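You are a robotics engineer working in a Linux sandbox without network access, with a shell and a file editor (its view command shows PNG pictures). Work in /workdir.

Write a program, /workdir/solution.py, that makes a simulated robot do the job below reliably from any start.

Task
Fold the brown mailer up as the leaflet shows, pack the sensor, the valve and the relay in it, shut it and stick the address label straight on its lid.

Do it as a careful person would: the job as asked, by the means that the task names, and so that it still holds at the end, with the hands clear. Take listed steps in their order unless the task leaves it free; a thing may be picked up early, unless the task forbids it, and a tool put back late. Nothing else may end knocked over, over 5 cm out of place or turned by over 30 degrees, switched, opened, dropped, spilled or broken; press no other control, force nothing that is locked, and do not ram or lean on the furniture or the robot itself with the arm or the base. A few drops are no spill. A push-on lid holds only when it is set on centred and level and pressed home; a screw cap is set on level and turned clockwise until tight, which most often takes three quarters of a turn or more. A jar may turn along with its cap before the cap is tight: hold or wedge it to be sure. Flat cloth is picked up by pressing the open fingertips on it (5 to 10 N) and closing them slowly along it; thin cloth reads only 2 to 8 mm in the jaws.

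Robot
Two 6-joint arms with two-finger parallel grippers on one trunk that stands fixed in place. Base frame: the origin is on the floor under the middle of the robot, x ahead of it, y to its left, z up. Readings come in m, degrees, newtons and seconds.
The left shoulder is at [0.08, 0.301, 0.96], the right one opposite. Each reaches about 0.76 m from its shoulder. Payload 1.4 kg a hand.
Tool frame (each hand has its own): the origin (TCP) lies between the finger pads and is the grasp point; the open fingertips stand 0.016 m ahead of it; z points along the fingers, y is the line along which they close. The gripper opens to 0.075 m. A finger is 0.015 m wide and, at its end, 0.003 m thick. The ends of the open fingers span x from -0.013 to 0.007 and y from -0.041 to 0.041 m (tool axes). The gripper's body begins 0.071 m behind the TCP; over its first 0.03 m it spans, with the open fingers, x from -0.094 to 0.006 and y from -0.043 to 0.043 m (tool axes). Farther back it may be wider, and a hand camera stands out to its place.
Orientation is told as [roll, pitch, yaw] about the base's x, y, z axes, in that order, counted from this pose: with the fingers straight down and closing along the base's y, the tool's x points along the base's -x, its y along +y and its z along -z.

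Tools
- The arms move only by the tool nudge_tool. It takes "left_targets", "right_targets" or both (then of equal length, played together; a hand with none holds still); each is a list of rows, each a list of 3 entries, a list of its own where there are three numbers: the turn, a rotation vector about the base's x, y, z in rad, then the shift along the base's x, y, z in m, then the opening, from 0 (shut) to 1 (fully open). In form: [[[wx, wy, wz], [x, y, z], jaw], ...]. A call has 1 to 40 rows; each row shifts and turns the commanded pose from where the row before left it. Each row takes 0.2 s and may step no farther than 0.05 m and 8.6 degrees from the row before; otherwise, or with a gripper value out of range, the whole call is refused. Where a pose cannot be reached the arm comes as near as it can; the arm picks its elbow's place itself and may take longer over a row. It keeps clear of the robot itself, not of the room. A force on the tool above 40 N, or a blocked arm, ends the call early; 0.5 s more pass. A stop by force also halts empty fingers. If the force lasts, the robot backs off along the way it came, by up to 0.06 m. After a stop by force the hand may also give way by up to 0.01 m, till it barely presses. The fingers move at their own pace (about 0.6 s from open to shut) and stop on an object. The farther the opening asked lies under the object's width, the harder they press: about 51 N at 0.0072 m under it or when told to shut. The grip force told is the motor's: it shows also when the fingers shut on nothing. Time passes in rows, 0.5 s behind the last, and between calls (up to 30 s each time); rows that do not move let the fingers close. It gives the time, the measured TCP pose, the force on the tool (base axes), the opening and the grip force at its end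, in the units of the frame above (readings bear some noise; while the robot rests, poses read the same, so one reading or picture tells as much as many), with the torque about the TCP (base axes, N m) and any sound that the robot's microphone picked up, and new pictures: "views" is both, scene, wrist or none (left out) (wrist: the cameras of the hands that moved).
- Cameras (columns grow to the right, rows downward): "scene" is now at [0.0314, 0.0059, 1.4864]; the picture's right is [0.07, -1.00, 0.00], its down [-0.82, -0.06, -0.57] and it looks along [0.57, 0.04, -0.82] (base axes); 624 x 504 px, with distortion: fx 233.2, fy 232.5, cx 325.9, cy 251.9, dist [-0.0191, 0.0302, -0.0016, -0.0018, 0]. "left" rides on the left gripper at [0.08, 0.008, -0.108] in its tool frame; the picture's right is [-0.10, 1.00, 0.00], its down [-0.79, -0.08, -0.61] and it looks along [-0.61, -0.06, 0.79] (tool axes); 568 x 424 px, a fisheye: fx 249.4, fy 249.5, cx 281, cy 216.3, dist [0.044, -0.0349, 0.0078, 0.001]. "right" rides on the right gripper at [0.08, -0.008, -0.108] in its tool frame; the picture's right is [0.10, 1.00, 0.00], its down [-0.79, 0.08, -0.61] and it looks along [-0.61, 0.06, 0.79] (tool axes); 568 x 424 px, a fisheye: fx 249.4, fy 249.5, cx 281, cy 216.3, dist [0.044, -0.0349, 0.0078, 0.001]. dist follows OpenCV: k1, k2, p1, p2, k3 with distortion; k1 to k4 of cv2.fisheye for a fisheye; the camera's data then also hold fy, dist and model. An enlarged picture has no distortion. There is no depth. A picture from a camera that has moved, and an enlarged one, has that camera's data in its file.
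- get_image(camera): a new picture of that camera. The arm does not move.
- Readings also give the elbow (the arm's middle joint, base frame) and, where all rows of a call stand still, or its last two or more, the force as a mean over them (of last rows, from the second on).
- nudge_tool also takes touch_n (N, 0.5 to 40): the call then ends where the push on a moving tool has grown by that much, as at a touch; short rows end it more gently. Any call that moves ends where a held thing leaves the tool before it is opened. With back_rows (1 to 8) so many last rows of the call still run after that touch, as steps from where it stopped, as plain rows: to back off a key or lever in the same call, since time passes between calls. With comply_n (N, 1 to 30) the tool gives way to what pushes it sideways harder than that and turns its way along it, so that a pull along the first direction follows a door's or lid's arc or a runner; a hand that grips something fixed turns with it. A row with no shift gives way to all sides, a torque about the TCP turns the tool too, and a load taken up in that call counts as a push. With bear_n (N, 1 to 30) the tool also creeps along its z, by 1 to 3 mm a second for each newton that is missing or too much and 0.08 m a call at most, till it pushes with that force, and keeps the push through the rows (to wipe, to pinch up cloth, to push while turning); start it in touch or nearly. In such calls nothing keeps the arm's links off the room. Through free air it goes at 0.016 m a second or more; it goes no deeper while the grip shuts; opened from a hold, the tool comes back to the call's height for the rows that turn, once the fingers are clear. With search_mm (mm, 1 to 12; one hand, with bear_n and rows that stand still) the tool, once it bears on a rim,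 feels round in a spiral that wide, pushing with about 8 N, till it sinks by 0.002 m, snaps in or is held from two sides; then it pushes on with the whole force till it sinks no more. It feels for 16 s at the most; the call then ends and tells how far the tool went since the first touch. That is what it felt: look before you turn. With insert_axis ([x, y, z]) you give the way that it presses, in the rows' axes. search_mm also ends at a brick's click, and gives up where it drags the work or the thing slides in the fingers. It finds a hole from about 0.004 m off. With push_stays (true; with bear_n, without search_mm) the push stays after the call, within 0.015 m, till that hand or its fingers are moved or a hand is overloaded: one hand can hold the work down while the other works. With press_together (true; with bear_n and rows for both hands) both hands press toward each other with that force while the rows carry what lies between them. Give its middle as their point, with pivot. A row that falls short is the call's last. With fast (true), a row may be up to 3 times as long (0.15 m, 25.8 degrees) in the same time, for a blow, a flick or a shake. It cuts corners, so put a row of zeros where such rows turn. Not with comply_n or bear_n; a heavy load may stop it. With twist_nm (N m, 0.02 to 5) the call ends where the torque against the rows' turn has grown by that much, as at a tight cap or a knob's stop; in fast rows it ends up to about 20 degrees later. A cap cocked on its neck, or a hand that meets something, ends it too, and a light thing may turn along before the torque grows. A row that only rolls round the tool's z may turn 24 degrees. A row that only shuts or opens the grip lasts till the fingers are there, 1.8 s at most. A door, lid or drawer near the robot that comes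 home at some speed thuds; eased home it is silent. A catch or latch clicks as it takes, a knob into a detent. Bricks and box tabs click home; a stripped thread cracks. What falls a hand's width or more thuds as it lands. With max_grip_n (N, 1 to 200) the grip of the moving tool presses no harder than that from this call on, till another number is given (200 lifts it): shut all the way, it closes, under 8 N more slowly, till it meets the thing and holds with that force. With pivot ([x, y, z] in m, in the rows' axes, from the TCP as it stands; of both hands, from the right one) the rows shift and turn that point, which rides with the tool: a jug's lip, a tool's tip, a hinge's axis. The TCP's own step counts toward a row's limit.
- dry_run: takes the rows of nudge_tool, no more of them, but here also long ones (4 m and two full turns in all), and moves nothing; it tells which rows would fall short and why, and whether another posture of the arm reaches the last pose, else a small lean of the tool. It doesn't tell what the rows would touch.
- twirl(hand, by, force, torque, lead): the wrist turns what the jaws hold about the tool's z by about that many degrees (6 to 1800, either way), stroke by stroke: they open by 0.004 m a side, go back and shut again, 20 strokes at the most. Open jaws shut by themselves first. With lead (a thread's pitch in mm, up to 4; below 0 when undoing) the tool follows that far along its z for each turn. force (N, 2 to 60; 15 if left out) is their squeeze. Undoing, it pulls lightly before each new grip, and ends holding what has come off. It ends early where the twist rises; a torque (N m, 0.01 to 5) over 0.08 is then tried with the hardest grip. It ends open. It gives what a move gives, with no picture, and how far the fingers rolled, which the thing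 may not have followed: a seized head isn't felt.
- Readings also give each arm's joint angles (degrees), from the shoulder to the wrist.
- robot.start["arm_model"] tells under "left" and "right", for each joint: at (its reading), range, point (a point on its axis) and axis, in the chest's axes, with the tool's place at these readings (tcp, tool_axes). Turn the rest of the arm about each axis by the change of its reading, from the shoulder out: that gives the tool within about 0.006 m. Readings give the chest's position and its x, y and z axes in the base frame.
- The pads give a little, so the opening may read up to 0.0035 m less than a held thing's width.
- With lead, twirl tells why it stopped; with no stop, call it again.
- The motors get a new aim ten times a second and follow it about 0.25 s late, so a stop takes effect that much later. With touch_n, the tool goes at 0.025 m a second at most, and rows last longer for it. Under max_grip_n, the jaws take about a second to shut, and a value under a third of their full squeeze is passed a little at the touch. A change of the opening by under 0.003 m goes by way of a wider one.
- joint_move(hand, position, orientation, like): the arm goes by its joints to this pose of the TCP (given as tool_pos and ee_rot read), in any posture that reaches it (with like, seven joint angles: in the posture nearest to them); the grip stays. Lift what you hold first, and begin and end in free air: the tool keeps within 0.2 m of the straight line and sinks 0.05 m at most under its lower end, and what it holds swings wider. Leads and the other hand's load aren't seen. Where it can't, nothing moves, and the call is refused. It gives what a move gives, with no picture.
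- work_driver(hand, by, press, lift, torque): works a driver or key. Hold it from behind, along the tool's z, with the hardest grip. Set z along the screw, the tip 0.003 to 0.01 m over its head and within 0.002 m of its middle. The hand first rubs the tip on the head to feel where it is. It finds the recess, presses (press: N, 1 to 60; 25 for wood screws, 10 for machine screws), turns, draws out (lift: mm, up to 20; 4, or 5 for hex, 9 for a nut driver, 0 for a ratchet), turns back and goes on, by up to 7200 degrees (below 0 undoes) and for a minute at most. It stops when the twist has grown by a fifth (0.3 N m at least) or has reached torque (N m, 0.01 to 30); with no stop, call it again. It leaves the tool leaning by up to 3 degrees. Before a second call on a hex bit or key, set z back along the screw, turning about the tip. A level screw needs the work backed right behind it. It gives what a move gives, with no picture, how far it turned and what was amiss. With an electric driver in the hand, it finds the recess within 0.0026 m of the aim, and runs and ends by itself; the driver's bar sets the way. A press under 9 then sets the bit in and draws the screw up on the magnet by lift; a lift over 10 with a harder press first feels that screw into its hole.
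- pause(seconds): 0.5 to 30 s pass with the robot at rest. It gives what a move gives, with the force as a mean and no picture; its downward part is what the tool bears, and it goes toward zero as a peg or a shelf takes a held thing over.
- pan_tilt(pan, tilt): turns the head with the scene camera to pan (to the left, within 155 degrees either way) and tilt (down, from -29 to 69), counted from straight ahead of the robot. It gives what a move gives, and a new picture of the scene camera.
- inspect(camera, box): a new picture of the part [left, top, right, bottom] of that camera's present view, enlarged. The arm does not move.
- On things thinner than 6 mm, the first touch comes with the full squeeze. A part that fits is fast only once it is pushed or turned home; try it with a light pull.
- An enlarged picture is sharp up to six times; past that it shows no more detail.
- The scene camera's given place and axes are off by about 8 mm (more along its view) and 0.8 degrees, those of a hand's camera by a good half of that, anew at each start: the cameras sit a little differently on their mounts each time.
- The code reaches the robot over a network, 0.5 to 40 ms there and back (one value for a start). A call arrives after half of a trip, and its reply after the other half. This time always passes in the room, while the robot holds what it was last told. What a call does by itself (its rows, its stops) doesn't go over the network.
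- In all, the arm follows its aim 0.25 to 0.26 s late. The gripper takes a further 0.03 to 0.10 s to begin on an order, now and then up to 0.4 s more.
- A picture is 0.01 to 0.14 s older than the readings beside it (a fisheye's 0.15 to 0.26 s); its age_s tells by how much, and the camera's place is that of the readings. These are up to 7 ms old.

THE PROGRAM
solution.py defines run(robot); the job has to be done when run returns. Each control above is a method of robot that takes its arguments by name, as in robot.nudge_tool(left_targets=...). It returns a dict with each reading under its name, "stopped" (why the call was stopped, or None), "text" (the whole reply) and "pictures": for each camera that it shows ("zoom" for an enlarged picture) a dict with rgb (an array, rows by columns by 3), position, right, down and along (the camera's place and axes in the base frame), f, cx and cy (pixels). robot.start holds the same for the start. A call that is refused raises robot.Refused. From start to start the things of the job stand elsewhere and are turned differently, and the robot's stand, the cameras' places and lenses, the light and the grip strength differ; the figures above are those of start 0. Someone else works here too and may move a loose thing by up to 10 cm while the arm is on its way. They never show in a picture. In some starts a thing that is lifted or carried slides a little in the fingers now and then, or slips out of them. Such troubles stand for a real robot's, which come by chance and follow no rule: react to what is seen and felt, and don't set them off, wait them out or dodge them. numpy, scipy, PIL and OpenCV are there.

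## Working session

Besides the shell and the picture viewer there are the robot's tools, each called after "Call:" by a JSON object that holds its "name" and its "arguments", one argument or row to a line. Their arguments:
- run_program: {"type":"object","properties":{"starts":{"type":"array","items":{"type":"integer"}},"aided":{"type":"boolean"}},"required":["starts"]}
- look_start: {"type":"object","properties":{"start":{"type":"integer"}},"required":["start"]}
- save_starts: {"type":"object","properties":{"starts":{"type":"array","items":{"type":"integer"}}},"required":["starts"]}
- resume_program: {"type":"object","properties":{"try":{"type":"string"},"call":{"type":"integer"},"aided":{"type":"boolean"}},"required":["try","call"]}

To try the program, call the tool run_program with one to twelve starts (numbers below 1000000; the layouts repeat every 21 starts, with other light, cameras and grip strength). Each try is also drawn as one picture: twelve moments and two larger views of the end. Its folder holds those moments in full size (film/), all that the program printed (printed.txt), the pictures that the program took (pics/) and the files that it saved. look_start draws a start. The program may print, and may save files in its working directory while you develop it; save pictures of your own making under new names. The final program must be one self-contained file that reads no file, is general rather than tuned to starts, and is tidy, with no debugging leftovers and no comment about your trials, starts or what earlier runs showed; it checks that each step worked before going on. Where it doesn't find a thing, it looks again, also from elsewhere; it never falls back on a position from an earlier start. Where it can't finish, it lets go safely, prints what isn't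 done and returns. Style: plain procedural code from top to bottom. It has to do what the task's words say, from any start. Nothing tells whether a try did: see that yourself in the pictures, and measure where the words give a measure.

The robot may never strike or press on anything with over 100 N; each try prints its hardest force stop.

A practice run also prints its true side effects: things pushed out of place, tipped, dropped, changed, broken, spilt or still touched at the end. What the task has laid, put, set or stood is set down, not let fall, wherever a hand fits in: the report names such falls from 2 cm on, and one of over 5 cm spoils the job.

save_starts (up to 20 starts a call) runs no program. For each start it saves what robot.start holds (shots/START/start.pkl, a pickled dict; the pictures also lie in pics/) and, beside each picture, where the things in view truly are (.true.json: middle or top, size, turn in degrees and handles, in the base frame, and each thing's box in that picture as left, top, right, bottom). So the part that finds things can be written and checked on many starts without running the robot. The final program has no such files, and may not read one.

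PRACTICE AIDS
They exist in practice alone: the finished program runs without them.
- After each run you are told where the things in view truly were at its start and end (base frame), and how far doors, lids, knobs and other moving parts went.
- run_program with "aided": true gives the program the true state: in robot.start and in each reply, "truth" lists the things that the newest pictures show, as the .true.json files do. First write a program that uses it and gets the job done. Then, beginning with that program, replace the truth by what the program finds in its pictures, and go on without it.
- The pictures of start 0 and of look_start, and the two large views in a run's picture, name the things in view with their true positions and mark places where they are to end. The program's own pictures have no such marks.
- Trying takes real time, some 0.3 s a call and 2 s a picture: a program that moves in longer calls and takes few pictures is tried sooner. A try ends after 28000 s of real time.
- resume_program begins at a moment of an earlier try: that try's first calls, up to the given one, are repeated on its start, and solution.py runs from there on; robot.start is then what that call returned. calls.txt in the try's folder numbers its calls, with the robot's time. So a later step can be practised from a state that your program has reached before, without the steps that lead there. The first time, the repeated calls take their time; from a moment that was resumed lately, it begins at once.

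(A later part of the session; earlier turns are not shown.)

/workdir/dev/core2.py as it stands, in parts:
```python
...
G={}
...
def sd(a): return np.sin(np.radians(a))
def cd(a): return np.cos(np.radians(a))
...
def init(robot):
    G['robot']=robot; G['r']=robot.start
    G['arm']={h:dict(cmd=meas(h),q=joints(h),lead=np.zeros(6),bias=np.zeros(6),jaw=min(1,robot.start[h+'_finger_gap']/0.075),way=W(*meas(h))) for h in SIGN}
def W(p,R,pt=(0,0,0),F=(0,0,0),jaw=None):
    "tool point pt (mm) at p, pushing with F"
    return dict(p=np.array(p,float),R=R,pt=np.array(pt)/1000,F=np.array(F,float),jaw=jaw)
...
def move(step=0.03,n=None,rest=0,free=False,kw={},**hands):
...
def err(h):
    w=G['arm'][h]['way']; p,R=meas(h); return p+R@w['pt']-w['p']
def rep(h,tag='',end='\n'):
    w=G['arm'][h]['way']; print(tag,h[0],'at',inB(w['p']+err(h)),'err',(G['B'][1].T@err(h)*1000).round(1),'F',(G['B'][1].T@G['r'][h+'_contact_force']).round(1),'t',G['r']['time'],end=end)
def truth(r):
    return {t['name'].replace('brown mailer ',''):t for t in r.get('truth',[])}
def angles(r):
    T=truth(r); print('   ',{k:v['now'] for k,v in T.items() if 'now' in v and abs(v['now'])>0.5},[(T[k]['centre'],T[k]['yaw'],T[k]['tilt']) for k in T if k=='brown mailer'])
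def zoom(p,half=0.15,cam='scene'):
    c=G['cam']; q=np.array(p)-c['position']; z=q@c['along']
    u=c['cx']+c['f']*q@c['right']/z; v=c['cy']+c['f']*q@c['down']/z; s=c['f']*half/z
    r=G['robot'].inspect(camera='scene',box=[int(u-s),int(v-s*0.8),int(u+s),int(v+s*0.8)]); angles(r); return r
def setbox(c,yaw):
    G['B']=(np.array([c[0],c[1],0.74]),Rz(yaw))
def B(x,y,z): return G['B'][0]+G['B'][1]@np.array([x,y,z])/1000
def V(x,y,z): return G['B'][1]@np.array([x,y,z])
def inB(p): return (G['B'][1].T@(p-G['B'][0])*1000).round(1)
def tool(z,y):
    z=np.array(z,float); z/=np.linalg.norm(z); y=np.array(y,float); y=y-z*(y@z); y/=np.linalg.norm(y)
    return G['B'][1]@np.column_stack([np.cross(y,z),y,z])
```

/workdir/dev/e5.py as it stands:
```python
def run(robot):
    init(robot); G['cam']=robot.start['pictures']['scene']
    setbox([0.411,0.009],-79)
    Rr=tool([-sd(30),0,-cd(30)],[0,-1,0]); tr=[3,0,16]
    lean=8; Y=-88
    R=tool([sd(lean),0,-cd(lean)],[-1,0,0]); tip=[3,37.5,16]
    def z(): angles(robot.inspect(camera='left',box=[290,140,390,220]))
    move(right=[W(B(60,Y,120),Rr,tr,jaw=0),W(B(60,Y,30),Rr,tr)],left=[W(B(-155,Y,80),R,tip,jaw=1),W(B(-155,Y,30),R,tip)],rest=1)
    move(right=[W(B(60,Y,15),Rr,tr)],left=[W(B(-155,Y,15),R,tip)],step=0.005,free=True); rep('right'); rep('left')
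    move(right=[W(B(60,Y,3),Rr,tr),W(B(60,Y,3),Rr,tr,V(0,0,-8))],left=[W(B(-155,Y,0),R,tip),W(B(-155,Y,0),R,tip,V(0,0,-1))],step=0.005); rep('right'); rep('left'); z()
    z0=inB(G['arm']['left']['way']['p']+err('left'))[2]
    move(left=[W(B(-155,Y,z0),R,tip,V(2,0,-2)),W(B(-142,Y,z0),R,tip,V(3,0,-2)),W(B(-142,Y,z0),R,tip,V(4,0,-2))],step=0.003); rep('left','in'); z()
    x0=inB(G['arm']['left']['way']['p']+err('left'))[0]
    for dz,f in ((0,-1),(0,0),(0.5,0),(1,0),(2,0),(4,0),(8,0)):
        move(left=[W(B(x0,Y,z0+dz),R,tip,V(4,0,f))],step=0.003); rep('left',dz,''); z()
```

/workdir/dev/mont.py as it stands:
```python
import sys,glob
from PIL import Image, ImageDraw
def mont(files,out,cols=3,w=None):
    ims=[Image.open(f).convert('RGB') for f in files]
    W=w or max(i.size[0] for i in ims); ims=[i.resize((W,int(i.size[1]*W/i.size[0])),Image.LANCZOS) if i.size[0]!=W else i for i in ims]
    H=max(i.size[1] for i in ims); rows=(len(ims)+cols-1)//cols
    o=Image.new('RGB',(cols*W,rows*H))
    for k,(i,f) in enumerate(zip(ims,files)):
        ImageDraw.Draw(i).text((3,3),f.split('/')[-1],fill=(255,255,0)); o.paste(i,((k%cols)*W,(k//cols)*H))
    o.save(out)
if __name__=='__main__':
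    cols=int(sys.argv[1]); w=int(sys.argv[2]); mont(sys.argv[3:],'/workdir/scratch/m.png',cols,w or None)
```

Call:
{"name": "run_program", "arguments": {
  "starts": [1],
  "aided": true
}}

```text
start 1: the program ran to its end; ended at 16 s after 20 calls; force stops 0; side effects: parcel front is still touched; parcel left front ear is still touched; picture: runs/013_start1/film.png
truly, at the start (base frame, m): brown mailer middle [0.411, 0.009, 0.741], turned -79.0 degrees; sensor middle [0.532, 0.277, 0.748], turned 169.0 degrees; brown mailer inside top [0.415, 0.01, 0.743], turned -79.0 degrees; valve middle [0.412, 0.402, 0.749], turned -170.0 degrees; relay middle [0.496, 0.401, 0.75], turned -95.0 degrees; address label middle [0.513, -0.358, 0.815], turned -112.0 degrees; brown mailer left inner wall middle [0.375, 0.203, 0.741], turned to 0.0 degrees (shut 90.0, open 0.0); brown mailer left wall top middle [0.381, 0.168, 0.741], turned to 0.0 degrees (shut 90.0, open 0.0); brown mailer left outer wall middle [0.388, 0.133, 0.741], turned to -0.0 degrees (shut 90.0, open 0.0); brown mailer left front ear middle [0.301, 0.107, 0.741], turned to -0.0 degrees (shut 90.0, open 0.0); brown mailer left back ear middle [0.478, 0.14, 0.741], turned to 0.0 degrees (shut 90.0, open 0.0); label feeder middle [0.548, -0.372, 0.777], turned -112.0 degrees; brown mailer left lid wing middle [0.57, 0.147, 0.741], turned to 0.0 degrees (shut 90.0, open 0.0); brown mailer front wall middle [0.321, -0.008, 0.741], turned to 0.0 degrees (shut 90.0, open 0.0); brown mailer right inner wall middle [0.447, -0.185, 0.741], turned to 0.0 degrees (shut 90.0, open 0.0); brown mailer back wall middle [0.501, 0.026, 0.741], turned to -0.0 degrees (shut 90.0, open 0.0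)
truly, at the end (base frame, m): brown mailer middle [0.411, 0.009, 0.742], turned -79.0 degrees; sensor middle [0.532, 0.277, 0.748], turned 169.0 degrees; brown mailer inside top [0.415, 0.01, 0.743], turned -79.0 degrees; valve middle [0.412, 0.402, 0.749], turned -170.0 degrees; relay middle [0.496, 0.401, 0.75], turned -95.0 degrees; address label middle [0.513, -0.358, 0.815], turned -112.0 degrees; brown mailer left front ear middle [0.301, 0.107, 0.745], turned to 7.6 degrees (shut 90.0, open 0.0); brown mailer right front ear middle [0.343, -0.122, 0.741], turned to 0.0 degrees (shut 90.0, open 0.0); brown mailer front wall middle [0.321, -0.008, 0.741], turned to 0.0 degrees (shut 90.0, open 0.0); brown mailer left outer wall middle [0.388, 0.133, 0.742], turned to -0.0 degrees (shut 90.0, open 0.0); brown mailer left wall top middle [0.381, 0.168, 0.742], turned to -0.0 degrees (shut 90.0, open 0.0); brown mailer right outer wall middle [0.434, -0.115, 0.742], turned to 0.0 degrees (shut 90.0, open 0.0); brown mailer left inner wall middle [0.375, 0.203, 0.742], turned to -0.0 degrees (shut 90.0, open 0.0); brown mailer right wall top middle [0.44, -0.15, 0.742], turned to -0.0 degrees (shut 90.0, open 0.0); brown mailer right inner wall middle [0.447, -0.185, 0.742], turned to -0.0 degrees (shut 90.0, open 0.0); brown mailer left back ear middle [0.478, 0.14, 0.742], turned to -0.0 degrees (shut 90.0, open 0.0)
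truly, parts that move: brown mailer left inner wall turns from 90 (shut) to 0 (open) degrees: 0 at the start, 0 to 0 on the way, -0 at the end; brown mailer left wall top turns from 90 (shut) to 0 (open) degrees: 0 at the start, 0 to 0 on the way, -0 at the end; brown mailer left outer wall turns from 90 (shut) to 0 (open) degrees: -0 at the start, -0 to -0 on the way, -0 at the end; brown mailer left front ear turns from 90 (shut) to 0 (open) degrees: -0 at the start, -0 to 7.6 on the way, 7.6 at the end; brown mailer left back ear turns from 90 (shut) to 0 (open) degrees: 0 at the start, 0 to 0 on the way, -0 at the end; brown mailer left lid wing turns from 90 (shut) to 0 (open) degrees: 0 at the start, 0 to 0 on the way, 0 at the end; brown mailer front wall turns from 90 (shut) to 0 (open) degrees: 0 at the start, 0 to 0 on the way, 0 at the end; brown mailer right inner wall turns from 90 (shut) to 0 (open) degrees: 0 at the start, 0 to 0 on the way, -0 at the end
 r at [ 60.5 -92.6  13.5] err [ 0.5 -4.6 -1.5] F [-0.3  0.5  1. ] t 6.5
 l at [-155.2  -91.5   13.8] err [-0.2 -3.5 -1.2] F [-0.1  0.5  2. ] t 6.5
 r at [ 60.1 -89.6   2.8] err [ 0.1 -1.6 -0.2] F [ 1.1 -1.2 11.3] t 8.5
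 l at [-154.6  -90.     0.2] err [ 0.4 -2.   0.2] F [0.1 1.1 5.7] t 8.5
    {} [([0.411, 0.009, 0.741], -79.0, 0)]
in l at [-145.6  -87.3    0.6] err [-3.6  0.7  0.4] F [-6.8 -1.4  2.1] t 10.5
    {} [([0.411, 0.009, 0.742], -79.0, 0)]
0 l at [-145.9  -86.7    0.6] err [-0.3  1.3  0.4] F [-1.1  2.  -0.9] t 11.5    {} [([0.411, 0.009, 0.742], -79.0, 0)]
0 l at [-146.4  -86.4    0.6] err [-0.8  1.6  0.4] F [-0.9  1.1 -1.7] t 12.2    {} [([0.411, 0.009, 0.742], -79.0, 0)]
0.5 l at [-146.3  -86.6    0.9] err [-0.7  1.4  0.2] F [-1.6  0.9 -1.5] t 13.1    {} [([0.411, 0.009, 0.742], -79.0, 0)]
1 l at [-146.5  -86.5    1.6] err [-0.9  1.5  0.4] F [-1.1  0.5 -0.7] t 13.8    {'left front ear': 1.1} [([0.411, 0.009, 0.742], -79.0, 0)]
2 l at [-146.6  -86.3    2. ] err [-1.   1.7 -0.2] F [-2.3  0.7 -1. ] t 14.6    {'left front ear': 1.5} [([0.411, 0.009, 0.742], -79.0, 0)]
4 l at [-146.   -86.8    3.8] err [-0.4  1.2 -0.4] F [-2.7  0.2 -1. ] t 15.3    {'left front ear': 3.1} [([0.411, 0.009, 0.742], -79.0, 0)]
8 l at [-145.8  -86.2    8. ] err [-0.2  1.8 -0.2] F [-2.9 -0.7 -1.7] t 16.2    {'left front ear': 7.6} [([0.411, 0.009, 0.742], -79.0, 0)]
```

```bash
cd /workdir && python3 dev/mont.py 3 400 runs/013_start1/pics/*zoom.png
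```

```text
(no output)
```

View /workdir/scratch/m.png

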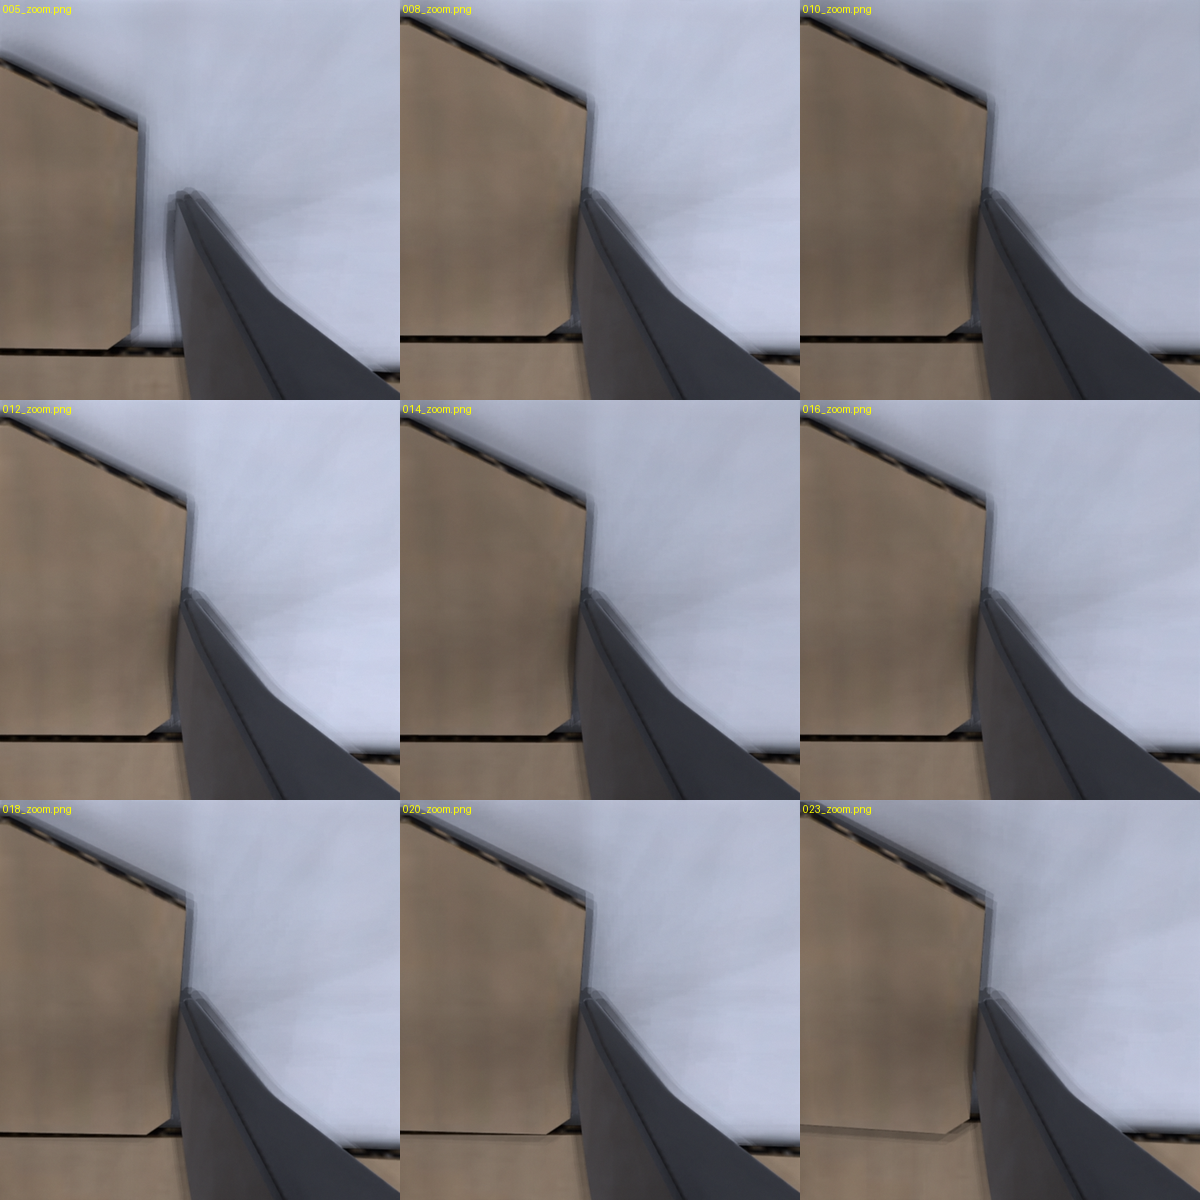

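```bash
cd /workdir && python3 - <<'EOF'
s=open('dev/e5.py').read()
s=s[:s.index("    x0=inB")]
s=s.replace("def z(): angles(robot.inspect(camera='left',box=[290,140,390,220]))","def z(): return zoom(B(-90,-80,0),0.13)").replace("; z()","").replace("B(60,","B(110,")
s+='''    move(left=[W(B(-142,Y,z0),R,tip,V(4,0,0)),W(B(-142,Y,z0+3),R,tip,V(4,0,0.5)),W(B(-140,Y,z0+18),R,tip,V(3,0,1))],step=0.003); rep('left','up'); r=z()
    if truth(r)['left front ear']['now']<3: return
    def arc(a,r=42): return W(B(-90-r*cd(a),Y,2+r*sd(a)),R,tip)
    move(left=[arc(a) for a in range(40,61,5)],step=0.005); rep('left',60,''); z()
    move(left=[W(B(-150,Y,15),R,tip)],step=0.01); rep('left','free',''); z()
    for top in (90,120,150,190):
        move(left=[arc(a) for a in range(20,top+1,10)],step=0.008); rep('left',top,''); z()
        move(left=[arc(a) for a in range(top,19,-10)],step=0.01); rep('left','free',''); z()
    robot.pause(seconds=20); z()
    robot.pause(seconds=30); z()
'''
open('dev/e5.py','w').write(s)
EOF
cat dev/core2.py dev/e5.py > solution.py
```

```text
(no output)
```

Call:
{"name": "run_program", "arguments": {
  "starts": [1],
  "aided": true
}}

```text
start 1: the program ran to its end; ended at 93 s after 30 calls; force stops 0; side effects: parcel right front ear is still touched; picture: runs/014_start1/film.png
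truly, at the start (base frame, m): brown mailer middle [0.411, 0.009, 0.741], turned -79.0 degrees; sensor middle [0.532, 0.277, 0.748], turned 169.0 degrees; brown mailer inside top [0.415, 0.01, 0.743], turned -79.0 degrees; valve middle [0.412, 0.402, 0.749], turned -170.0 degrees; relay middle [0.496, 0.401, 0.75], turned -95.0 degrees; address label middle [0.513, -0.358, 0.815], turned -112.0 degrees; brown mailer left inner wall middle [0.375, 0.203, 0.741], turned to 0.0 degrees (shut 90.0, open 0.0); brown mailer left wall top middle [0.381, 0.168, 0.741], turned to 0.0 degrees (shut 90.0, open 0.0); brown mailer left outer wall middle [0.388, 0.133, 0.741], turned to -0.0 degrees (shut 90.0, open 0.0); brown mailer left front ear middle [0.301, 0.107, 0.741], turned to -0.0 degrees (shut 90.0, open 0.0); brown mailer left back ear middle [0.478, 0.14, 0.741], turned to 0.0 degrees (shut 90.0, open 0.0); label feeder middle [0.548, -0.372, 0.777], turned -112.0 degrees; brown mailer left lid wing middle [0.57, 0.147, 0.741], turned to 0.0 degrees (shut 90.0, open 0.0); brown mailer front wall middle [0.321, -0.008, 0.741], turned to 0.0 degrees (shut 90.0, open 0.0); brown mailer right inner wall middle [0.447, -0.185, 0.741], turned to 0.0 degrees (shut 90.0, open 0.0); brown mailer back wall middle [0.501, 0.026, 0.741], turned to -0.0 degrees (shut 90.0, open 0.0)
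truly, at the end (base frame, m): brown mailer middle [0.411, 0.009, 0.742], turned -79.0 degrees; sensor middle [0.532, 0.277, 0.748], turned 169.0 degrees; brown mailer inside top [0.415, 0.01, 0.743], turned -79.0 degrees; valve middle [0.412, 0.402, 0.749], turned -170.0 degrees; relay middle [0.496, 0.401, 0.75], turned -95.0 degrees; address label middle [0.513, -0.358, 0.815], turned -112.0 degrees; brown mailer right front ear middle [0.344, -0.121, 0.741], turned to -0.1 degrees (shut 90.0, open 0.0); brown mailer left front ear middle [0.301, 0.107, 0.742], turned to 0.7 degrees (shut 90.0, open 0.0); brown mailer right outer wall middle [0.434, -0.114, 0.742], turned to 0.7 degrees (shut 90.0, open 0.0); brown mailer left outer wall middle [0.387, 0.133, 0.742], turned to -0.0 degrees (shut 90.0, open 0.0); brown mailer right wall top middle [0.441, -0.15, 0.742], turned to -0.0 degrees (shut 90.0, open 0.0); brown mailer front wall middle [0.321, -0.007, 0.742], turned to 0.0 degrees (shut 90.0, open 0.0); brown mailer left wall top middle [0.381, 0.169, 0.742], turned to -0.0 degrees (shut 90.0, open 0.0); brown mailer right inner wall middle [0.447, -0.184, 0.743], turned to -0.0 degrees (shut 90.0, open 0.0); brown mailer left inner wall middle [0.374, 0.203, 0.742], turned to -0.0 degrees (shut 90.0, open 0.0); brown mailer right back ear middle [0.521, -0.088, 0.742], turned to 0.9 degrees (shut 90.0, open 0.0)
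truly, parts that move: brown mailer left inner wall turns from 90 (shut) to 0 (open) degrees: 0 at the start, 0 to 0 on the way, -0 at the end; brown mailer left wall top turns from 90 (shut) to 0 (open) degrees: 0 at the start, 0 to 0 on the way, -0 at the end; brown mailer left outer wall turns from 90 (shut) to 0 (open) degrees: -0 at the start, -0 to -0 on the way, -0 at the end; brown mailer left front ear turns from 90 (shut) to 0 (open) degrees: -0 at the start, -0 to 14.7 on the way, 0.7 at the end; brown mailer left back ear turns from 90 (shut) to 0 (open) degrees: 0 at the start, 0 to 0 on the way, -0 at the end; brown mailer left lid wing turns from 90 (shut) to 0 (open) degrees: 0 at the start, 0 to 0 on the way, 0 at the end; brown mailer front wall turns from 90 (shut) to 0 (open) degrees: 0 at the start, 0 to 0 on the way, 0 at the end; brown mailer right inner wall turns from 90 (shut) to 0 (open) degrees: 0 at the start, 0 to 0 on the way, -0 at the end
[ 1.7 -0.6 10.9] t 8.5
 l at [-155.   -89.4    0.2] err [ 0.  -1.4  0.2] F [0.5 1.4 5.9] t 8.5
in l at [-145.7  -88.5    0.4] err [-3.7 -0.5  0.2] F [-5.8 -0.2  4.8] t 10.4
up l at [-144.1  -88.    19.2] err [-4.1  0.   1. ] F [-3.8 -0.4 -1.6] t 12.7
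    {'right front ear': 1.0, 'left front ear': 14.7, 'right outer wall': 1.1, 'right back ear': 0.9} [([0.411, 0.009, 0.743], -79.0, 1)]
60 l at [-111.3  -84.6   39.1] err [-0.3  3.4  0.7] F [-2.1 -1.6  0.9] t 15.1    {'left front ear': 0.6, 'right outer wall': 0.8, 'right back ear': 0.9} [([0.411, 0.009, 0.742], -79.0, 0)]
free l at [-151.6  -88.4   14.5] err [-1.6 -0.4 -0.5] F [ 1.5  1.3 -0.5] t 16.6    {'left front ear': 0.6, 'right outer wall': 0.8, 'right back ear': 0.9} [([0.411, 0.009, 0.742], -79.0, 0)]
90 l at [-91.1 -85.5  43.8] err [-1.1  2.5 -0.2] F [-1.3 -1.9  0.3] t 19.1    {'right outer wall': 0.8, 'left front ear': 0.6, 'right back ear': 0.9} [([0.411, 0.009, 0.742], -79.0, 0)]
free l at [-131.3  -89.    16. ] err [-1.9 -1.  -0.4] F [-0.1 -0.9  1.7] t 21.3    {'left front ear': 0.6, 'right outer wall': 0.8, 'right back ear': 0.9} [([0.411, 0.009, 0.742], -79.0, 0)]
120 l at [-70.5 -86.1  38.7] err [-1.5  1.9  0.3] F [-2.3 -1.   0.7] t 24.1    {'right outer wall': 0.8, 'left front ear': 0.6, 'right back ear': 0.9} [([0.411, 0.009, 0.742], -79.0, 0)]
free l at [-131.8  -87.7   16.2] err [-2.3  0.3 -0.1] F [-0.1  0.   0.6] t 26.8    {'left front ear': 0.6, 'right outer wall': 0.8, 'right back ear': 0.9} [([0.411, 0.009, 0.742], -79.0, 0)]
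150 l at [-55.5 -85.3  23.1] err [-1.9  2.7  0.1] F [-3.7 -1.2  0.4] t 30.1    {'right outer wall': 0.8, 'left front ear': 0.6, 'right back ear': 0.9} [([0.411, 0.009, 0.742], -79.0, 0)]
free l at [-131.9  -88.7   15.3] err [-2.5 -0.7 -1. ] F [ 0.9 -0.5  1.8] t 33.5    {'left front ear': 0.6, 'right outer wall': 0.8, 'right back ear': 0.9} [([0.411, 0.009, 0.742], -79.0, 0)]
190 l at [-49.7 -82.5   3.3] err [-1.1  5.5  8.6] F [-0.5  0.1  7.9] t 37.7    {'right outer wall': 0.8, 'left front ear': 0.6, 'right back ear': 0.9} [([0.411, 0.009, 0.742], -79.0, 0)]
free l at [-133.1  -87.6   15.6] err [-3.6  0.4 -0.7] F [0.6 0.3 1.3] t 41.8    {'left front ear': 0.6, 'right outer wall': 0.8, 'right back ear': 0.9} [([0.411, 0.009, 0.742], -79.0, 0)]
    {'left front ear': 0.6, 'right outer wall': 0.7, 'right back ear': 0.9} [([0.411, 0.009, 0.742], -79.0, 0)]
    {'left front ear': 0.7, 'right outer wall': 0.7, 'right back ear': 0.9} [([0.411, 0.009, 0.742], -79.0, 0)]
```

```bash
cd /workdir && python3 - <<'EOF'
s=open('dev/e5.py').read()
s=s[:s.index("    move(left=[W(B(-142,Y,z0),R,tip,V(4,0,0))")]
s=s.replace("B(110,","B(70,")
s+='''    def rad(a): return W(B(-90-52*cd(a),Y,z0+52*sd(a)),R,tip,V(3.5*cd(a),0,-3.5*sd(a)+0.3))
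    move(left=[rad(a) for a in (0,3,10,20,30)],step=0.004); rep('left','up',''); r=z()
    move(left=[rad(a) for a in (40,50,60)],step=0.004); rep('left','up',''); r=z()
    def arc(a,r=42): return W(B(-90-r*cd(a),Y,2+r*sd(a)),R,tip)
    move(left=[W(B(-135,Y,60),R,tip),W(B(-160,Y,30),R,tip),W(B(-155,Y,6),R,tip)],step=0.01); rep('left','free',''); r=z()
    if truth(r)['left front ear']['now']<3: return
    for top in (90,120,150,190):
        move(left=[W(B(-138,Y,6),R,tip)]+[arc(a) for a in range(20,top+1,10)],step=0.008); rep('left',top,''); z()
        move(left=[arc(a) for a in range(top,19,-10)],step=0.01); rep('left','free',''); z()
    robot.pause(seconds=20); z()
    robot.pause(seconds=30); z()
'''
open('dev/e5.py','w').write(s)
EOF
cat dev/core2.py dev/e5.py > solution.py
```

```text
(no output)
```

Call:
{"name": "run_program", "arguments": {
  "starts": [1],
  "aided": true
}}

```text
start 1: the program ran to its end; ended at 18 s after 10 calls; force stops 0; side effects: parcel front is still touched; picture: runs/015_start1/film.png
truly, at the start (base frame, m): brown mailer middle [0.411, 0.009, 0.741], turned -79.0 degrees; sensor middle [0.532, 0.277, 0.748], turned 169.0 degrees; brown mailer inside top [0.415, 0.01, 0.743], turned -79.0 degrees; valve middle [0.412, 0.402, 0.749], turned -170.0 degrees; relay middle [0.496, 0.401, 0.75], turned -95.0 degrees; address label middle [0.513, -0.358, 0.815], turned -112.0 degrees; brown mailer left inner wall middle [0.375, 0.203, 0.741], turned to 0.0 degrees (shut 90.0, open 0.0); brown mailer left wall top middle [0.381, 0.168, 0.741], turned to 0.0 degrees (shut 90.0, open 0.0); brown mailer left outer wall middle [0.388, 0.133, 0.741], turned to -0.0 degrees (shut 90.0, open 0.0); brown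 mailer left front ear middle [0.301, 0.107, 0.741], turned to -0.0 degrees (shut 90.0, open 0.0); brown mailer left back ear middle [0.478, 0.14, 0.741], turned to 0.0 degrees (shut 90.0, open 0.0); label feeder middle [0.548, -0.372, 0.777], turned -112.0 degrees; brown mailer left lid wing middle [0.57, 0.147, 0.741], turned to 0.0 degrees (shut 90.0, open 0.0); brown mailer front wall middle [0.321, -0.008, 0.741], turned to 0.0 degrees (shut 90.0, open 0.0); brown mailer right inner wall middle [0.447, -0.185, 0.741], turned to 0.0 degrees (shut 90.0, open 0.0); brown mailer back wall middle [0.501, 0.026, 0.741], turned to -0.0 degrees (shut 90.0, open 0.0)
truly, at the end (base frame, m): brown mailer middle [0.411, 0.009, 0.742], turned -79.0 degrees; sensor middle [0.532, 0.277, 0.748], turned 169.0 degrees; brown mailer inside top [0.415, 0.01, 0.743], turned -79.0 degrees; valve middle [0.412, 0.402, 0.749], turned -170.0 degrees; relay middle [0.496, 0.401, 0.75], turned -95.0 degrees; address label middle [0.513, -0.358, 0.815], turned -112.0 degrees; brown mailer left front ear middle [0.301, 0.107, 0.742], turned to 1.4 degrees (shut 90.0, open 0.0); brown mailer right front ear middle [0.343, -0.122, 0.741], turned to 0.0 degrees (shut 90.0, open 0.0); brown mailer front wall middle [0.321, -0.008, 0.741], turned to 0.0 degrees (shut 90.0, open 0.0); brown mailer left outer wall middle [0.388, 0.133, 0.742], turned to -0.0 degrees (shut 90.0, open 0.0); brown mailer left wall top middle [0.381, 0.168, 0.742], turned to -0.0 degrees (shut 90.0, open 0.0); brown mailer right outer wall middle [0.434, -0.115, 0.742], turned to 0.0 degrees (shut 90.0, open 0.0); brown mailer left inner wall middle [0.375, 0.203, 0.742], turned to -0.0 degrees (shut 90.0, open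 0.0); brown mailer right wall top middle [0.44, -0.15, 0.742], turned to -0.0 degrees (shut 90.0, open 0.0); brown mailer right inner wall middle [0.447, -0.185, 0.742], turned to -0.0 degrees (shut 90.0, open 0.0); brown mailer left back ear middle [0.478, 0.14, 0.742], turned to 0.0 degrees (shut 90.0, open 0.0)
truly, parts that move: brown mailer left inner wall turns from 90 (shut) to 0 (open) degrees: 0 at the start, 0 to 0 on the way, -0 at the end; brown mailer left wall top turns from 90 (shut) to 0 (open) degrees: 0 at the start, 0 to 0 on the way, -0 at the end; brown mailer left outer wall turns from 90 (shut) to 0 (open) degrees: -0 at the start, -0 to -0 on the way, -0 at the end; brown mailer left front ear turns from 90 (shut) to 0 (open) degrees: -0 at the start, -0 to 1.4 on the way, 1.4 at the end; brown mailer left back ear turns from 90 (shut) to 0 (open) degrees: 0 at the start, 0 to 0 on the way, 0 at the end; brown mailer left lid wing turns from 90 (shut) to 0 (open) degrees: 0 at the start, 0 to 0 on the way, 0 at the end; brown mailer front wall turns from 90 (shut) to 0 (open) degrees: 0 at the start, 0 to 0 on the way, 0 at the end; brown mailer right inner wall turns from 90 (shut) to 0 (open) degrees: 0 at the start, 0 to 0 on the way, -0 at the end
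 r at [ 71.3 -92.8  13.4] err [ 1.3 -4.8 -1.6] F [-0.5  0.2  0.3] t 6.5
 l at [-155.3  -91.1   14. ] err [-0.3 -3.1 -1. ] F [-0.   0.5  1.3] t 6.5
 r at [ 72.  -93.5   2.8] err [ 2.  -5.5 -0.2] F [ 1.9 -1.5 12.6] t 8.5
 l at [-154.7  -89.     0.1] err [ 0.3 -1.   0.1] F [-1.4  0.2  6.3] t 8.5
in l at [-145.6  -87.8    0.5] err [-3.6  0.2  0.4] F [-6.  -1.5  2.9] t 10.4
up l at [-121.3  -78.3   27.9] err [13.8  9.7  1.8] F [-0.7  0.3 -0.7] t 12.9    {'left front ear': 1.4} [([0.411, 0.009, 0.742], -79.0, 0)]
up l at [-105.6  -81.    44.7] err [10.4  7.  -0.5] F [-1.1 -1.   0.3] t 15.3    {'left front ear': 1.4} [([0.411, 0.009, 0.742], -79.0, 0)]
free l at [-156.8  -88.3    5.3] err [-1.8 -0.3 -0.7] F [-0.2  0.2  0.3] t 17.8    {'left front ear': 1.4} [([0.411, 0.009, 0.742], -79.0, 0)]
```

```bash
cd /workdir && python3 - <<'EOF'
s=open('dev/e5.py').read()
s=s[:s.index("    move(left=[rad(a) for a in (0,3")]
s=s.replace("def z(): return zoom(B(-90,-80,0),0.13)","def z(): r=robot.inspect(camera='left',box=[290,140,390,220]); angles(r); return r")
s+='''    for a in (0,2,6,12,18,24,30,36,42,50):
        move(left=[rad(a)],step=0.004); rep('left',a,''); r=z()
        if a>5 and truth(r)['left front ear']['now']<2: break
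'''
open('dev/e5.py','w').write(s)
EOF
cat dev/core2.py dev/e5.py > solution.py
```

```text
(no output)
```

Call:
{"name": "run_program", "arguments": {
  "starts": [1],
  "aided": true
}}

```text
start 1: the program ran to its end; ended at 19 s after 24 calls; force stops 0; side effects: parcel front is still touched; picture: runs/016_start1/film.png
truly, at the start (base frame, m): brown mailer middle [0.411, 0.009, 0.741], turned -79.0 degrees; sensor middle [0.532, 0.277, 0.748], turned 169.0 degrees; brown mailer inside top [0.415, 0.01, 0.743], turned -79.0 degrees; valve middle [0.412, 0.402, 0.749], turned -170.0 degrees; relay middle [0.496, 0.401, 0.75], turned -95.0 degrees; address label middle [0.513, -0.358, 0.815], turned -112.0 degrees; brown mailer left inner wall middle [0.375, 0.203, 0.741], turned to 0.0 degrees (shut 90.0, open 0.0); brown mailer left wall top middle [0.381, 0.168, 0.741], turned to 0.0 degrees (shut 90.0, open 0.0); brown mailer left outer wall middle [0.388, 0.133, 0.741], turned to -0.0 degrees (shut 90.0, open 0.0); brown mailer left front ear middle [0.301, 0.107, 0.741], turned to -0.0 degrees (shut 90.0, open 0.0); brown mailer left back ear middle [0.478, 0.14, 0.741], turned to 0.0 degrees (shut 90.0, open 0.0); label feeder middle [0.548, -0.372, 0.777], turned -112.0 degrees; brown mailer left lid wing middle [0.57, 0.147, 0.741], turned to 0.0 degrees (shut 90.0, open 0.0); brown mailer front wall middle [0.321, -0.008, 0.741], turned to 0.0 degrees (shut 90.0, open 0.0); brown mailer right inner wall middle [0.447, -0.185, 0.741], turned to 0.0 degrees (shut 90.0, open 0.0); brown mailer back wall middle [0.501, 0.026, 0.741], turned to -0.0 degrees (shut 90.0, open 0.0)
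truly, at the end (base frame, m): brown mailer middle [0.411, 0.009, 0.742], turned -79.0 degrees; sensor middle [0.532, 0.277, 0.748], turned 169.0 degrees; brown mailer inside top [0.415, 0.01, 0.743], turned -79.0 degrees; valve middle [0.412, 0.402, 0.749], turned -170.0 degrees; relay middle [0.496, 0.401, 0.75], turned -95.0 degrees; address label middle [0.513, -0.358, 0.815], turned -112.0 degrees; brown mailer right front ear middle [0.343, -0.122, 0.741], turned to 0.0 degrees (shut 90.0, open 0.0); brown mailer left front ear middle [0.301, 0.107, 0.743], turned to 2.3 degrees (shut 90.0, open 0.0); brown mailer front wall middle [0.321, -0.008, 0.741], turned to 0.0 degrees (shut 90.0, open 0.0); brown mailer right outer wall middle [0.434, -0.115, 0.742], turned to 0.0 degrees (shut 90.0, open 0.0); brown mailer left outer wall middle [0.388, 0.133, 0.742], turned to -0.0 degrees (shut 90.0, open 0.0); brown mailer right wall top middle [0.44, -0.15, 0.742], turned to -0.0 degrees (shut 90.0, open 0.0); brown mailer left wall top middle [0.381, 0.168, 0.742], turned to -0.0 degrees (shut 90.0, open 0.0); brown mailer right inner wall middle [0.447, -0.185, 0.742], turned to -0.0 degrees (shut 90.0, open 0.0); brown mailer left inner wall middle [0.375, 0.203, 0.742], turned to -0.0 degrees (shut 90.0, open 0.0); brown mailer left back ear middle [0.478, 0.14, 0.742], turned to -0.0 degrees (shut 90.0, open 0.0)
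truly, parts that move: brown mailer left inner wall turns from 90 (shut) to 0 (open) degrees: 0 at the start, 0 to 0 on the way, -0 at the end; brown mailer left wall top turns from 90 (shut) to 0 (open) degrees: 0 at the start, 0 to 0 on the way, -0 at the end; brown mailer left outer wall turns from 90 (shut) to 0 (open) degrees: -0 at the start, -0 to -0 on the way, -0 at the end; brown mailer left front ear turns from 90 (shut) to 0 (open) degrees: -0 at the start, -0 to 13.5 on the way, 2.3 at the end; brown mailer left back ear turns from 90 (shut) to 0 (open) degrees: 0 at the start, 0 to 0 on the way, -0 at the end; brown mailer left lid wing turns from 90 (shut) to 0 (open) degrees: 0 at the start, 0 to 0 on the way, 0 at the end; brown mailer front wall turns from 90 (shut) to 0 (open) degrees: 0 at the start, 0 to 0 on the way, 0 at the end; brown mailer right inner wall turns from 90 (shut) to 0 (open) degrees: 0 at the start, 0 to 0 on the way, -0 at the end
 r at [ 71.2 -93.2  13.6] err [ 1.2 -5.2 -1.4] F [-0.1  0.4  1. ] t 6.5
 l at [-155.1  -91.2   13.8] err [-0.1 -3.2 -1.2] F [-0.1  0.5  2. ] t 6.5
 r at [ 71.1 -91.2   2.9] err [ 1.1 -3.2 -0.1] F [ 1.4 -1.  11.4] t 8.5
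 l at [-155.1  -89.3    0.2] err [-0.1 -1.3  0.2] F [0.5 1.5 5.7] t 8.5
in l at [-145.8  -88.3    0.4] err [-3.8 -0.3  0.2] F [-5.8 -0.2  4.9] t 10.4
0 l at [-145.8  -88.3    0.5] err [-3.8 -0.3  0.3] F [-6.2 -1.3  1.2] t 11.1    {} [([0.411, 0.009, 0.742], -79.0, 0)]
2 l at [-145.6  -88.2    2.2] err [-3.6 -0.2  0.1] F [-4.4 -0.4 -1.3] t 11.8    {'left front ear': 1.3} [([0.411, 0.009, 0.742], -79.0, 0)]
6 l at [-145.5  -88.     5.7] err [-3.7  0.   0. ] F [-5.3 -0.2 -1.4] t 12.6    {'left front ear': 4.8} [([0.411, 0.009, 0.742], -79.0, 0)]
12 l at [-145.1  -88.3   10.1] err [-4.2 -0.3 -0.9] F [-3.8 -0.5 -2.1] t 13.5    {'left front ear': 9.3} [([0.411, 0.009, 0.742], -79.0, 0)]
18 l at [-144.3  -88.    13.7] err [-4.9  0.  -2.5] F [-4.7  0.7 -2.4] t 14.5    {'left front ear': 13.5} [([0.411, 0.009, 0.742], -79.0, 0)]
24 l at [-142.1  -87.8   19.3] err [-4.6  0.2 -2. ] F [-2.7 -0.8 -2. ] t 15.4    {'left front ear': 2.6} [([0.411, 0.009, 0.742], -79.0, 0)]
30 l at [-120.1  -76.5   26.3] err [15.  11.5  0.1] F [ 0.2  0.2 -1.5] t 16.4    {'left front ear': 2.3} [([0.411, 0.009, 0.742], -79.0, 0)]
36 l at [-117.3  -77.4   30.9] err [14.8 10.6  0.2] F [-0.7  0.5 -1.8] t 17.3    {'left front ear': 2.3} [([0.411, 0.009, 0.742], -79.0, 0)]
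42 l at [-115.1  -79.5   33.3] err [13.5  8.5 -1.7] F [ 0.2  0.4 -0.8] t 18.2    {'left front ear': 2.3} [([0.411, 0.009, 0.742], -79.0, 0)]
50 l at [-111.7  -79.4   38.1] err [11.7  8.6 -1.9] F [-0.6  0.1 -1.8] t 19.2    {'left front ear': 2.3} [([0.411, 0.009, 0.742], -79.0, 0)]
```

```bash
cd /workdir && cat > dev/e5.py <<'EOF'
def run(robot):
    init(robot); G['cam']=robot.start['pictures']['scene']
    setbox([0.411,0.009],-79)
    Rr=tool([-sd(35),0,-cd(35)],[0,-1,0]); tr=[3,0,16]
    lean=3; Y=-88
    R=tool([sd(lean),0,-cd(lean)],[-1,0,0]); tip=[3,37.5,16]
    def z(): r=robot.inspect(camera='left',box=[200,80,440,260]); angles(r); return r
    move(right=[W(B(70,Y,120),Rr,tr,jaw=0),W(B(70,Y,30),Rr,tr)],left=[W(B(-155,Y,80),R,tip,jaw=1),W(B(-155,Y,30),R,tip)],rest=1)
    move(right=[W(B(70,Y,15),Rr,tr)],left=[W(B(-155,Y,15),R,tip)],step=0.005,free=True)
    move(right=[W(B(70,Y,3),Rr,tr),W(B(70,Y,3),Rr,tr,V(-2,0,-12))],left=[W(B(-155,Y,0),R,tip),W(B(-155,Y,0),R,tip,V(0,0,-1))],step=0.005)
    z0=inB(G['arm']['left']['way']['p']+err('left'))[2]
    def rad(a,f): return W(B(-90-52*cd(a),Y,z0+52*sd(a)),R,tip,V(f*cd(a),0,-f*sd(a)+0.5))
    for f in (7,4):
        move(left=[W(B(-155,Y,z0),R,tip,V(2,0,-2)),W(B(-142,Y,z0),R,tip,V(3,0,-2)),W(B(-142,Y,z0),R,tip,V(f,0,-2))],step=0.003); rep('left','in')
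        for a in (10,20,30,45):
            move(left=[rad(a,f)],step=0.004); rep('left',a,''); r=z()
        move(left=[W(B(-135,Y,60),R,tip),W(B(-160,Y,30),R,tip),W(B(-155,Y,0),R,tip)],step=0.01); rep('left','free',''); r=z()
        if truth(r)['left front ear']['now']>10: break
    else: return
    def arc(a,r=42): return W(B(-90-r*cd(a),Y,2+r*sd(a)),R,tip)
    for top in (70,90,120,150,190):
        move(left=[W(B(-138,Y,4),R,tip)]+[arc(a) for a in range(20,top+1,10)],step=0.008); rep('left',top,''); z()
        move(left=[arc(a) for a in range(top,9,-10)],step=0.01); rep('left','free',''); z()
    robot.pause(seconds=20); z()
    robot.pause(seconds=30); z()
EOF
cat dev/core2.py dev/e5.py > solution.py
```

```text
(no output)
```

Call:
{"name": "run_program", "arguments": {
  "starts": [1],
  "aided": true
}}

```text
start 1: the program crashed; ended at 47 s after 31 calls; force stops 1, the hardest at 40 N; side effects: parcel front is still touched; parcel left front ear is still touched; picture: runs/017_start1/film.png
truly, at the start (base frame, m): brown mailer middle [0.411, 0.009, 0.741], turned -79.0 degrees; sensor middle [0.532, 0.277, 0.748], turned 169.0 degrees; brown mailer inside top [0.415, 0.01, 0.743], turned -79.0 degrees; valve middle [0.412, 0.402, 0.749], turned -170.0 degrees; relay middle [0.496, 0.401, 0.75], turned -95.0 degrees; address label middle [0.513, -0.358, 0.815], turned -112.0 degrees; brown mailer left inner wall middle [0.375, 0.203, 0.741], turned to 0.0 degrees (shut 90.0, open 0.0); brown mailer left wall top middle [0.381, 0.168, 0.741], turned to 0.0 degrees (shut 90.0, open 0.0); brown mailer left outer wall middle [0.388, 0.133, 0.741], turned to -0.0 degrees (shut 90.0, open 0.0); brown mailer left front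 ear middle [0.301, 0.107, 0.741], turned to -0.0 degrees (shut 90.0, open 0.0); brown mailer left back ear middle [0.478, 0.14, 0.741], turned to 0.0 degrees (shut 90.0, open 0.0); label feeder middle [0.548, -0.372, 0.777], turned -112.0 degrees; brown mailer left lid wing middle [0.57, 0.147, 0.741], turned to 0.0 degrees (shut 90.0, open 0.0); brown mailer front wall middle [0.321, -0.008, 0.741], turned to 0.0 degrees (shut 90.0, open 0.0); brown mailer right inner wall middle [0.447, -0.185, 0.741], turned to 0.0 degrees (shut 90.0, open 0.0); brown mailer back wall middle [0.501, 0.026, 0.741], turned to -0.0 degrees (shut 90.0, open 0.0)
truly, at the end (base frame, m): brown mailer middle [0.411, 0.009, 0.742], turned -79.0 degrees; sensor middle [0.532, 0.277, 0.748], turned 169.0 degrees; brown mailer inside top [0.415, 0.01, 0.743], turned -79.0 degrees; valve middle [0.412, 0.402, 0.749], turned -170.0 degrees; relay middle [0.496, 0.401, 0.75], turned -95.0 degrees; address label middle [0.513, -0.358, 0.815], turned -112.0 degrees; brown mailer front wall middle [0.321, -0.007, 0.741], turned to 0.1 degrees (shut 90.0, open 0.0); brown mailer right front ear middle [0.343, -0.121, 0.742], turned to 0.1 degrees (shut 90.0, open 0.0); brown mailer left front ear middle [0.31, 0.056, 0.745], turned to 172.0 degrees (shut 90.0, open 0.0); brown mailer right outer wall middle [0.434, -0.114, 0.742], turned to 0.0 degrees (shut 90.0, open 0.0); brown mailer right wall top middle [0.441, -0.15, 0.742], turned to -0.0 degrees (shut 90.0, open 0.0); brown mailer left outer wall middle [0.388, 0.133, 0.742], turned to 0.2 degrees (shut 90.0, open 0.0); brown mailer right inner wall middle [0.447, -0.184, 0.742], turned to -0.0 degrees (shut 90.0, open 0.0); brown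 mailer left wall top middle [0.381, 0.168, 0.742], turned to 0.0 degrees (shut 90.0, open 0.0); brown mailer back wall middle [0.501, 0.026, 0.742], turned to -0.2 degrees (shut 90.0, open 0.0); brown mailer right back ear middle [0.521, -0.088, 0.742], turned to -0.0 degrees (shut 90.0, open 0.0)
truly, parts that move: brown mailer left inner wall turns from 90 (shut) to 0 (open) degrees: 0 at the start, 0 to 0 on the way, -0 at the end; brown mailer left wall top turns from 90 (shut) to 0 (open) degrees: 0 at the start, 0 to 0 on the way, 0 at the end; brown mailer left outer wall turns from 90 (shut) to 0 (open) degrees: -0 at the start, -0 to 0.2 on the way, 0.2 at the end; brown mailer left front ear turns from 90 (shut) to 0 (open) degrees: -0 at the start, -0 to 172 on the way, 172 at the end; brown mailer left back ear turns from 90 (shut) to 0 (open) degrees: 0 at the start, 0 to 0 on the way, -0 at the end; brown mailer left lid wing turns from 90 (shut) to 0 (open) degrees: 0 at the start, 0 to 0 on the way, 0 at the end; brown mailer front wall turns from 90 (shut) to 0 (open) degrees: 0 at the start, 0 to 0.1 on the way, 0.1 at the end; brown mailer right inner wall turns from 90 (shut) to 0 (open) degrees: 0 at the start, 0 to 0 on the way, -0 at the end
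-88.7   31.9] err [-10.2  -0.7  -5.2] F [-6.5 -0.3  1.7] t 15.6    {'left front ear': 33.9} [([0.411, 0.009, 0.742], -79.0, 0)]
free l at [-156.9  -89.3    0.4] err [-1.9 -1.3  0.4] F [-0.7  1.1  3.9] t 18.4    {'left front ear': 11.2} [([0.411, 0.009, 0.742], -79.0, 0)]
70 l at [-118.   -86.4   42.4] err [-13.6   1.6   0.9] F [-3.6 -1.4  1.4] t 20.9    {'left front ear': 65.0} [([0.411, 0.009, 0.742], -79.0, 0)]
free l at [-141.5  -89.7   10.1] err [-10.1  -1.7   0.8] F [-0.1 -0.1  2.1] t 22.9    {'left front ear': 31.5} [([0.411, 0.009, 0.742], -79.0, 0)]
90 l at [-97.2 -86.4  43.8] err [-7.2  1.6 -0.2] F [-3.8 -1.4  0.6] t 25.6    {'left front ear': 88.3} [([0.411, 0.009, 0.742], -79.0, 0)]
free l at [-133.8  -90.1    9.5] err [-2.4 -2.1  0.2] F [ 0.5 -0.1  1.1] t 28.0    {'left front ear': 43.1} [([0.411, 0.009, 0.742], -79.0, 0)]
120 l at [-77.5 -87.   40. ] err [-8.5  1.   1.6] F [-3.2 -1.7  0.6] t 31.3    {'left front ear': 116.9} [([0.411, 0.009, 0.742], -79.0, 0)]
free l at [-133.2  -88.8    7.7] err [-1.8 -0.8 -1.6] F [0.9 1.  0.9] t 34.3    {'left front ear': 58.7} [([0.411, 0.009, 0.742], -79.0, 0)]
150 l at [-64.  -87.3  23.2] err [-10.4   0.7   0.2] F [-2.9 -1.6  1.2] t 38.3    {'left front ear': 149.3} [([0.411, 0.009, 0.742], -79.0, 0)]
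free l at [-133.6  -88.6    8.2] err [-2.2 -0.6 -1.1] F [-0.2  0.2  1.4] t 41.8    {'left front ear': 76.7} [([0.411, 0.009, 0.742], -79.0, 0)]
  ! stopped in row 21 (left hand): the force on the tool passed its limit at 40 N (the readings are from after the stop); the commanded pose is now the measured one ['stops so far: 1, the hardest at 40 N', 'stopped in row 21 (left hand): the force on the tool passed its limit at 40 N (the readings are from after the stop); the commanded pose is now the measured one']
Traceback (most recent call last):
  File "solution.py", line 119, in run
    move(left=[W(B(-138,Y,4),R,tip)]+[arc(a) for a in range(20,top+1,10)],step=0.008); rep('left',top,''); z()
    ~~~~^^^^^^^^^^^^^^^^^^^^^^^^^^^^^^^^^^^^^^^^^^^^^^^^^^^^^^^^^^^^^^^^^^^^^^^^^^^^^
  File "solution.py", line 73, in move
    if r['stopped'] or 'out of reach' in r['text']: raise RuntimeError('stopped')
                                                    ^^^^^^^^^^^^^^^^^^^^^^^^^^^^^
RuntimeError: stopped
```

```bash
cd /workdir && head -12 runs/017_start1/printed.txt
```

```text
in l at [-145.   -89.3    0.6] err [-3.  -1.3  0.3] F [-9.2 -0.7  2.5] t 10.8
10 l at [-144.2  -88.9    8.3] err [-3.  -0.9 -1. ] F [-8.4  0.2 -1.1] t 11.9    {'left front ear': 7.5} [([0.411, 0.009, 0.742], -79.0, 0)]
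20 l at [-143.1  -89.    15.7] err [-4.2 -1.  -2.4] F [-7.8  1.2 -0.9] t 13.1    {'left front ear': 15.2} [([0.411, 0.009, 0.742], -79.0, 0)]
30 l at [-141.2  -89.    22.4] err [-6.1 -1.  -3.9] F [-7.7 -0.4 -0.6] t 14.2    {'left front ear': 22.9} [([0.411, 0.009, 0.742], -79.0, 0)]
45 l at [-136.9  -88.7   31.9] err [-10.2  -0.7  -5.2] F [-6.5 -0.3  1.7] t 15.6    {'left front ear': 33.9} [([0.411, 0.009, 0.742], -79.0, 0)]
free l at [-156.9  -89.3    0.4] err [-1.9 -1.3  0.4] F [-0.7  1.1  3.9] t 18.4    {'left front ear': 11.2} [([0.411, 0.009, 0.742], -79.0, 0)]
70 l at [-118.   -86.4   42.4] err [-13.6   1.6   0.9] F [-3.6 -1.4  1.4] t 20.9    {'left front ear': 65.0} [([0.411, 0.009, 0.742], -79.0, 0)]
free l at [-141.5  -89.7   10.1] err [-10.1  -1.7   0.8] F [-0.1 -0.1  2.1] t 22.9    {'left front ear': 31.5} [([0.411, 0.009, 0.742], -79.0, 0)]
90 l at [-97.2 -86.4  43.8] err [-7.2  1.6 -0.2] F [-3.8 -1.4  0.6] t 25.6    {'left front ear': 88.3} [([0.411, 0.009, 0.742], -79.0, 0)]
free l at [-133.8  -90.1    9.5] err [-2.4 -2.1  0.2] F [ 0.5 -0.1  1.1] t 28.0    {'left front ear': 43.1} [([0.411, 0.009, 0.742], -79.0, 0)]
120 l at [-77.5 -87.   40. ] err [-8.5  1.   1.6] F [-3.2 -1.7  0.6] t 31.3    {'left front ear': 116.9} [([0.411, 0.009, 0.742], -79.0, 0)]
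free l at [-133.2  -88.8    7.7] err [-1.8 -0.8 -1.6] F [0.9 1.  0.9] t 34.3    {'left front ear': 58.7} [([0.411, 0.009, 0.742], -79.0, 0)]
```

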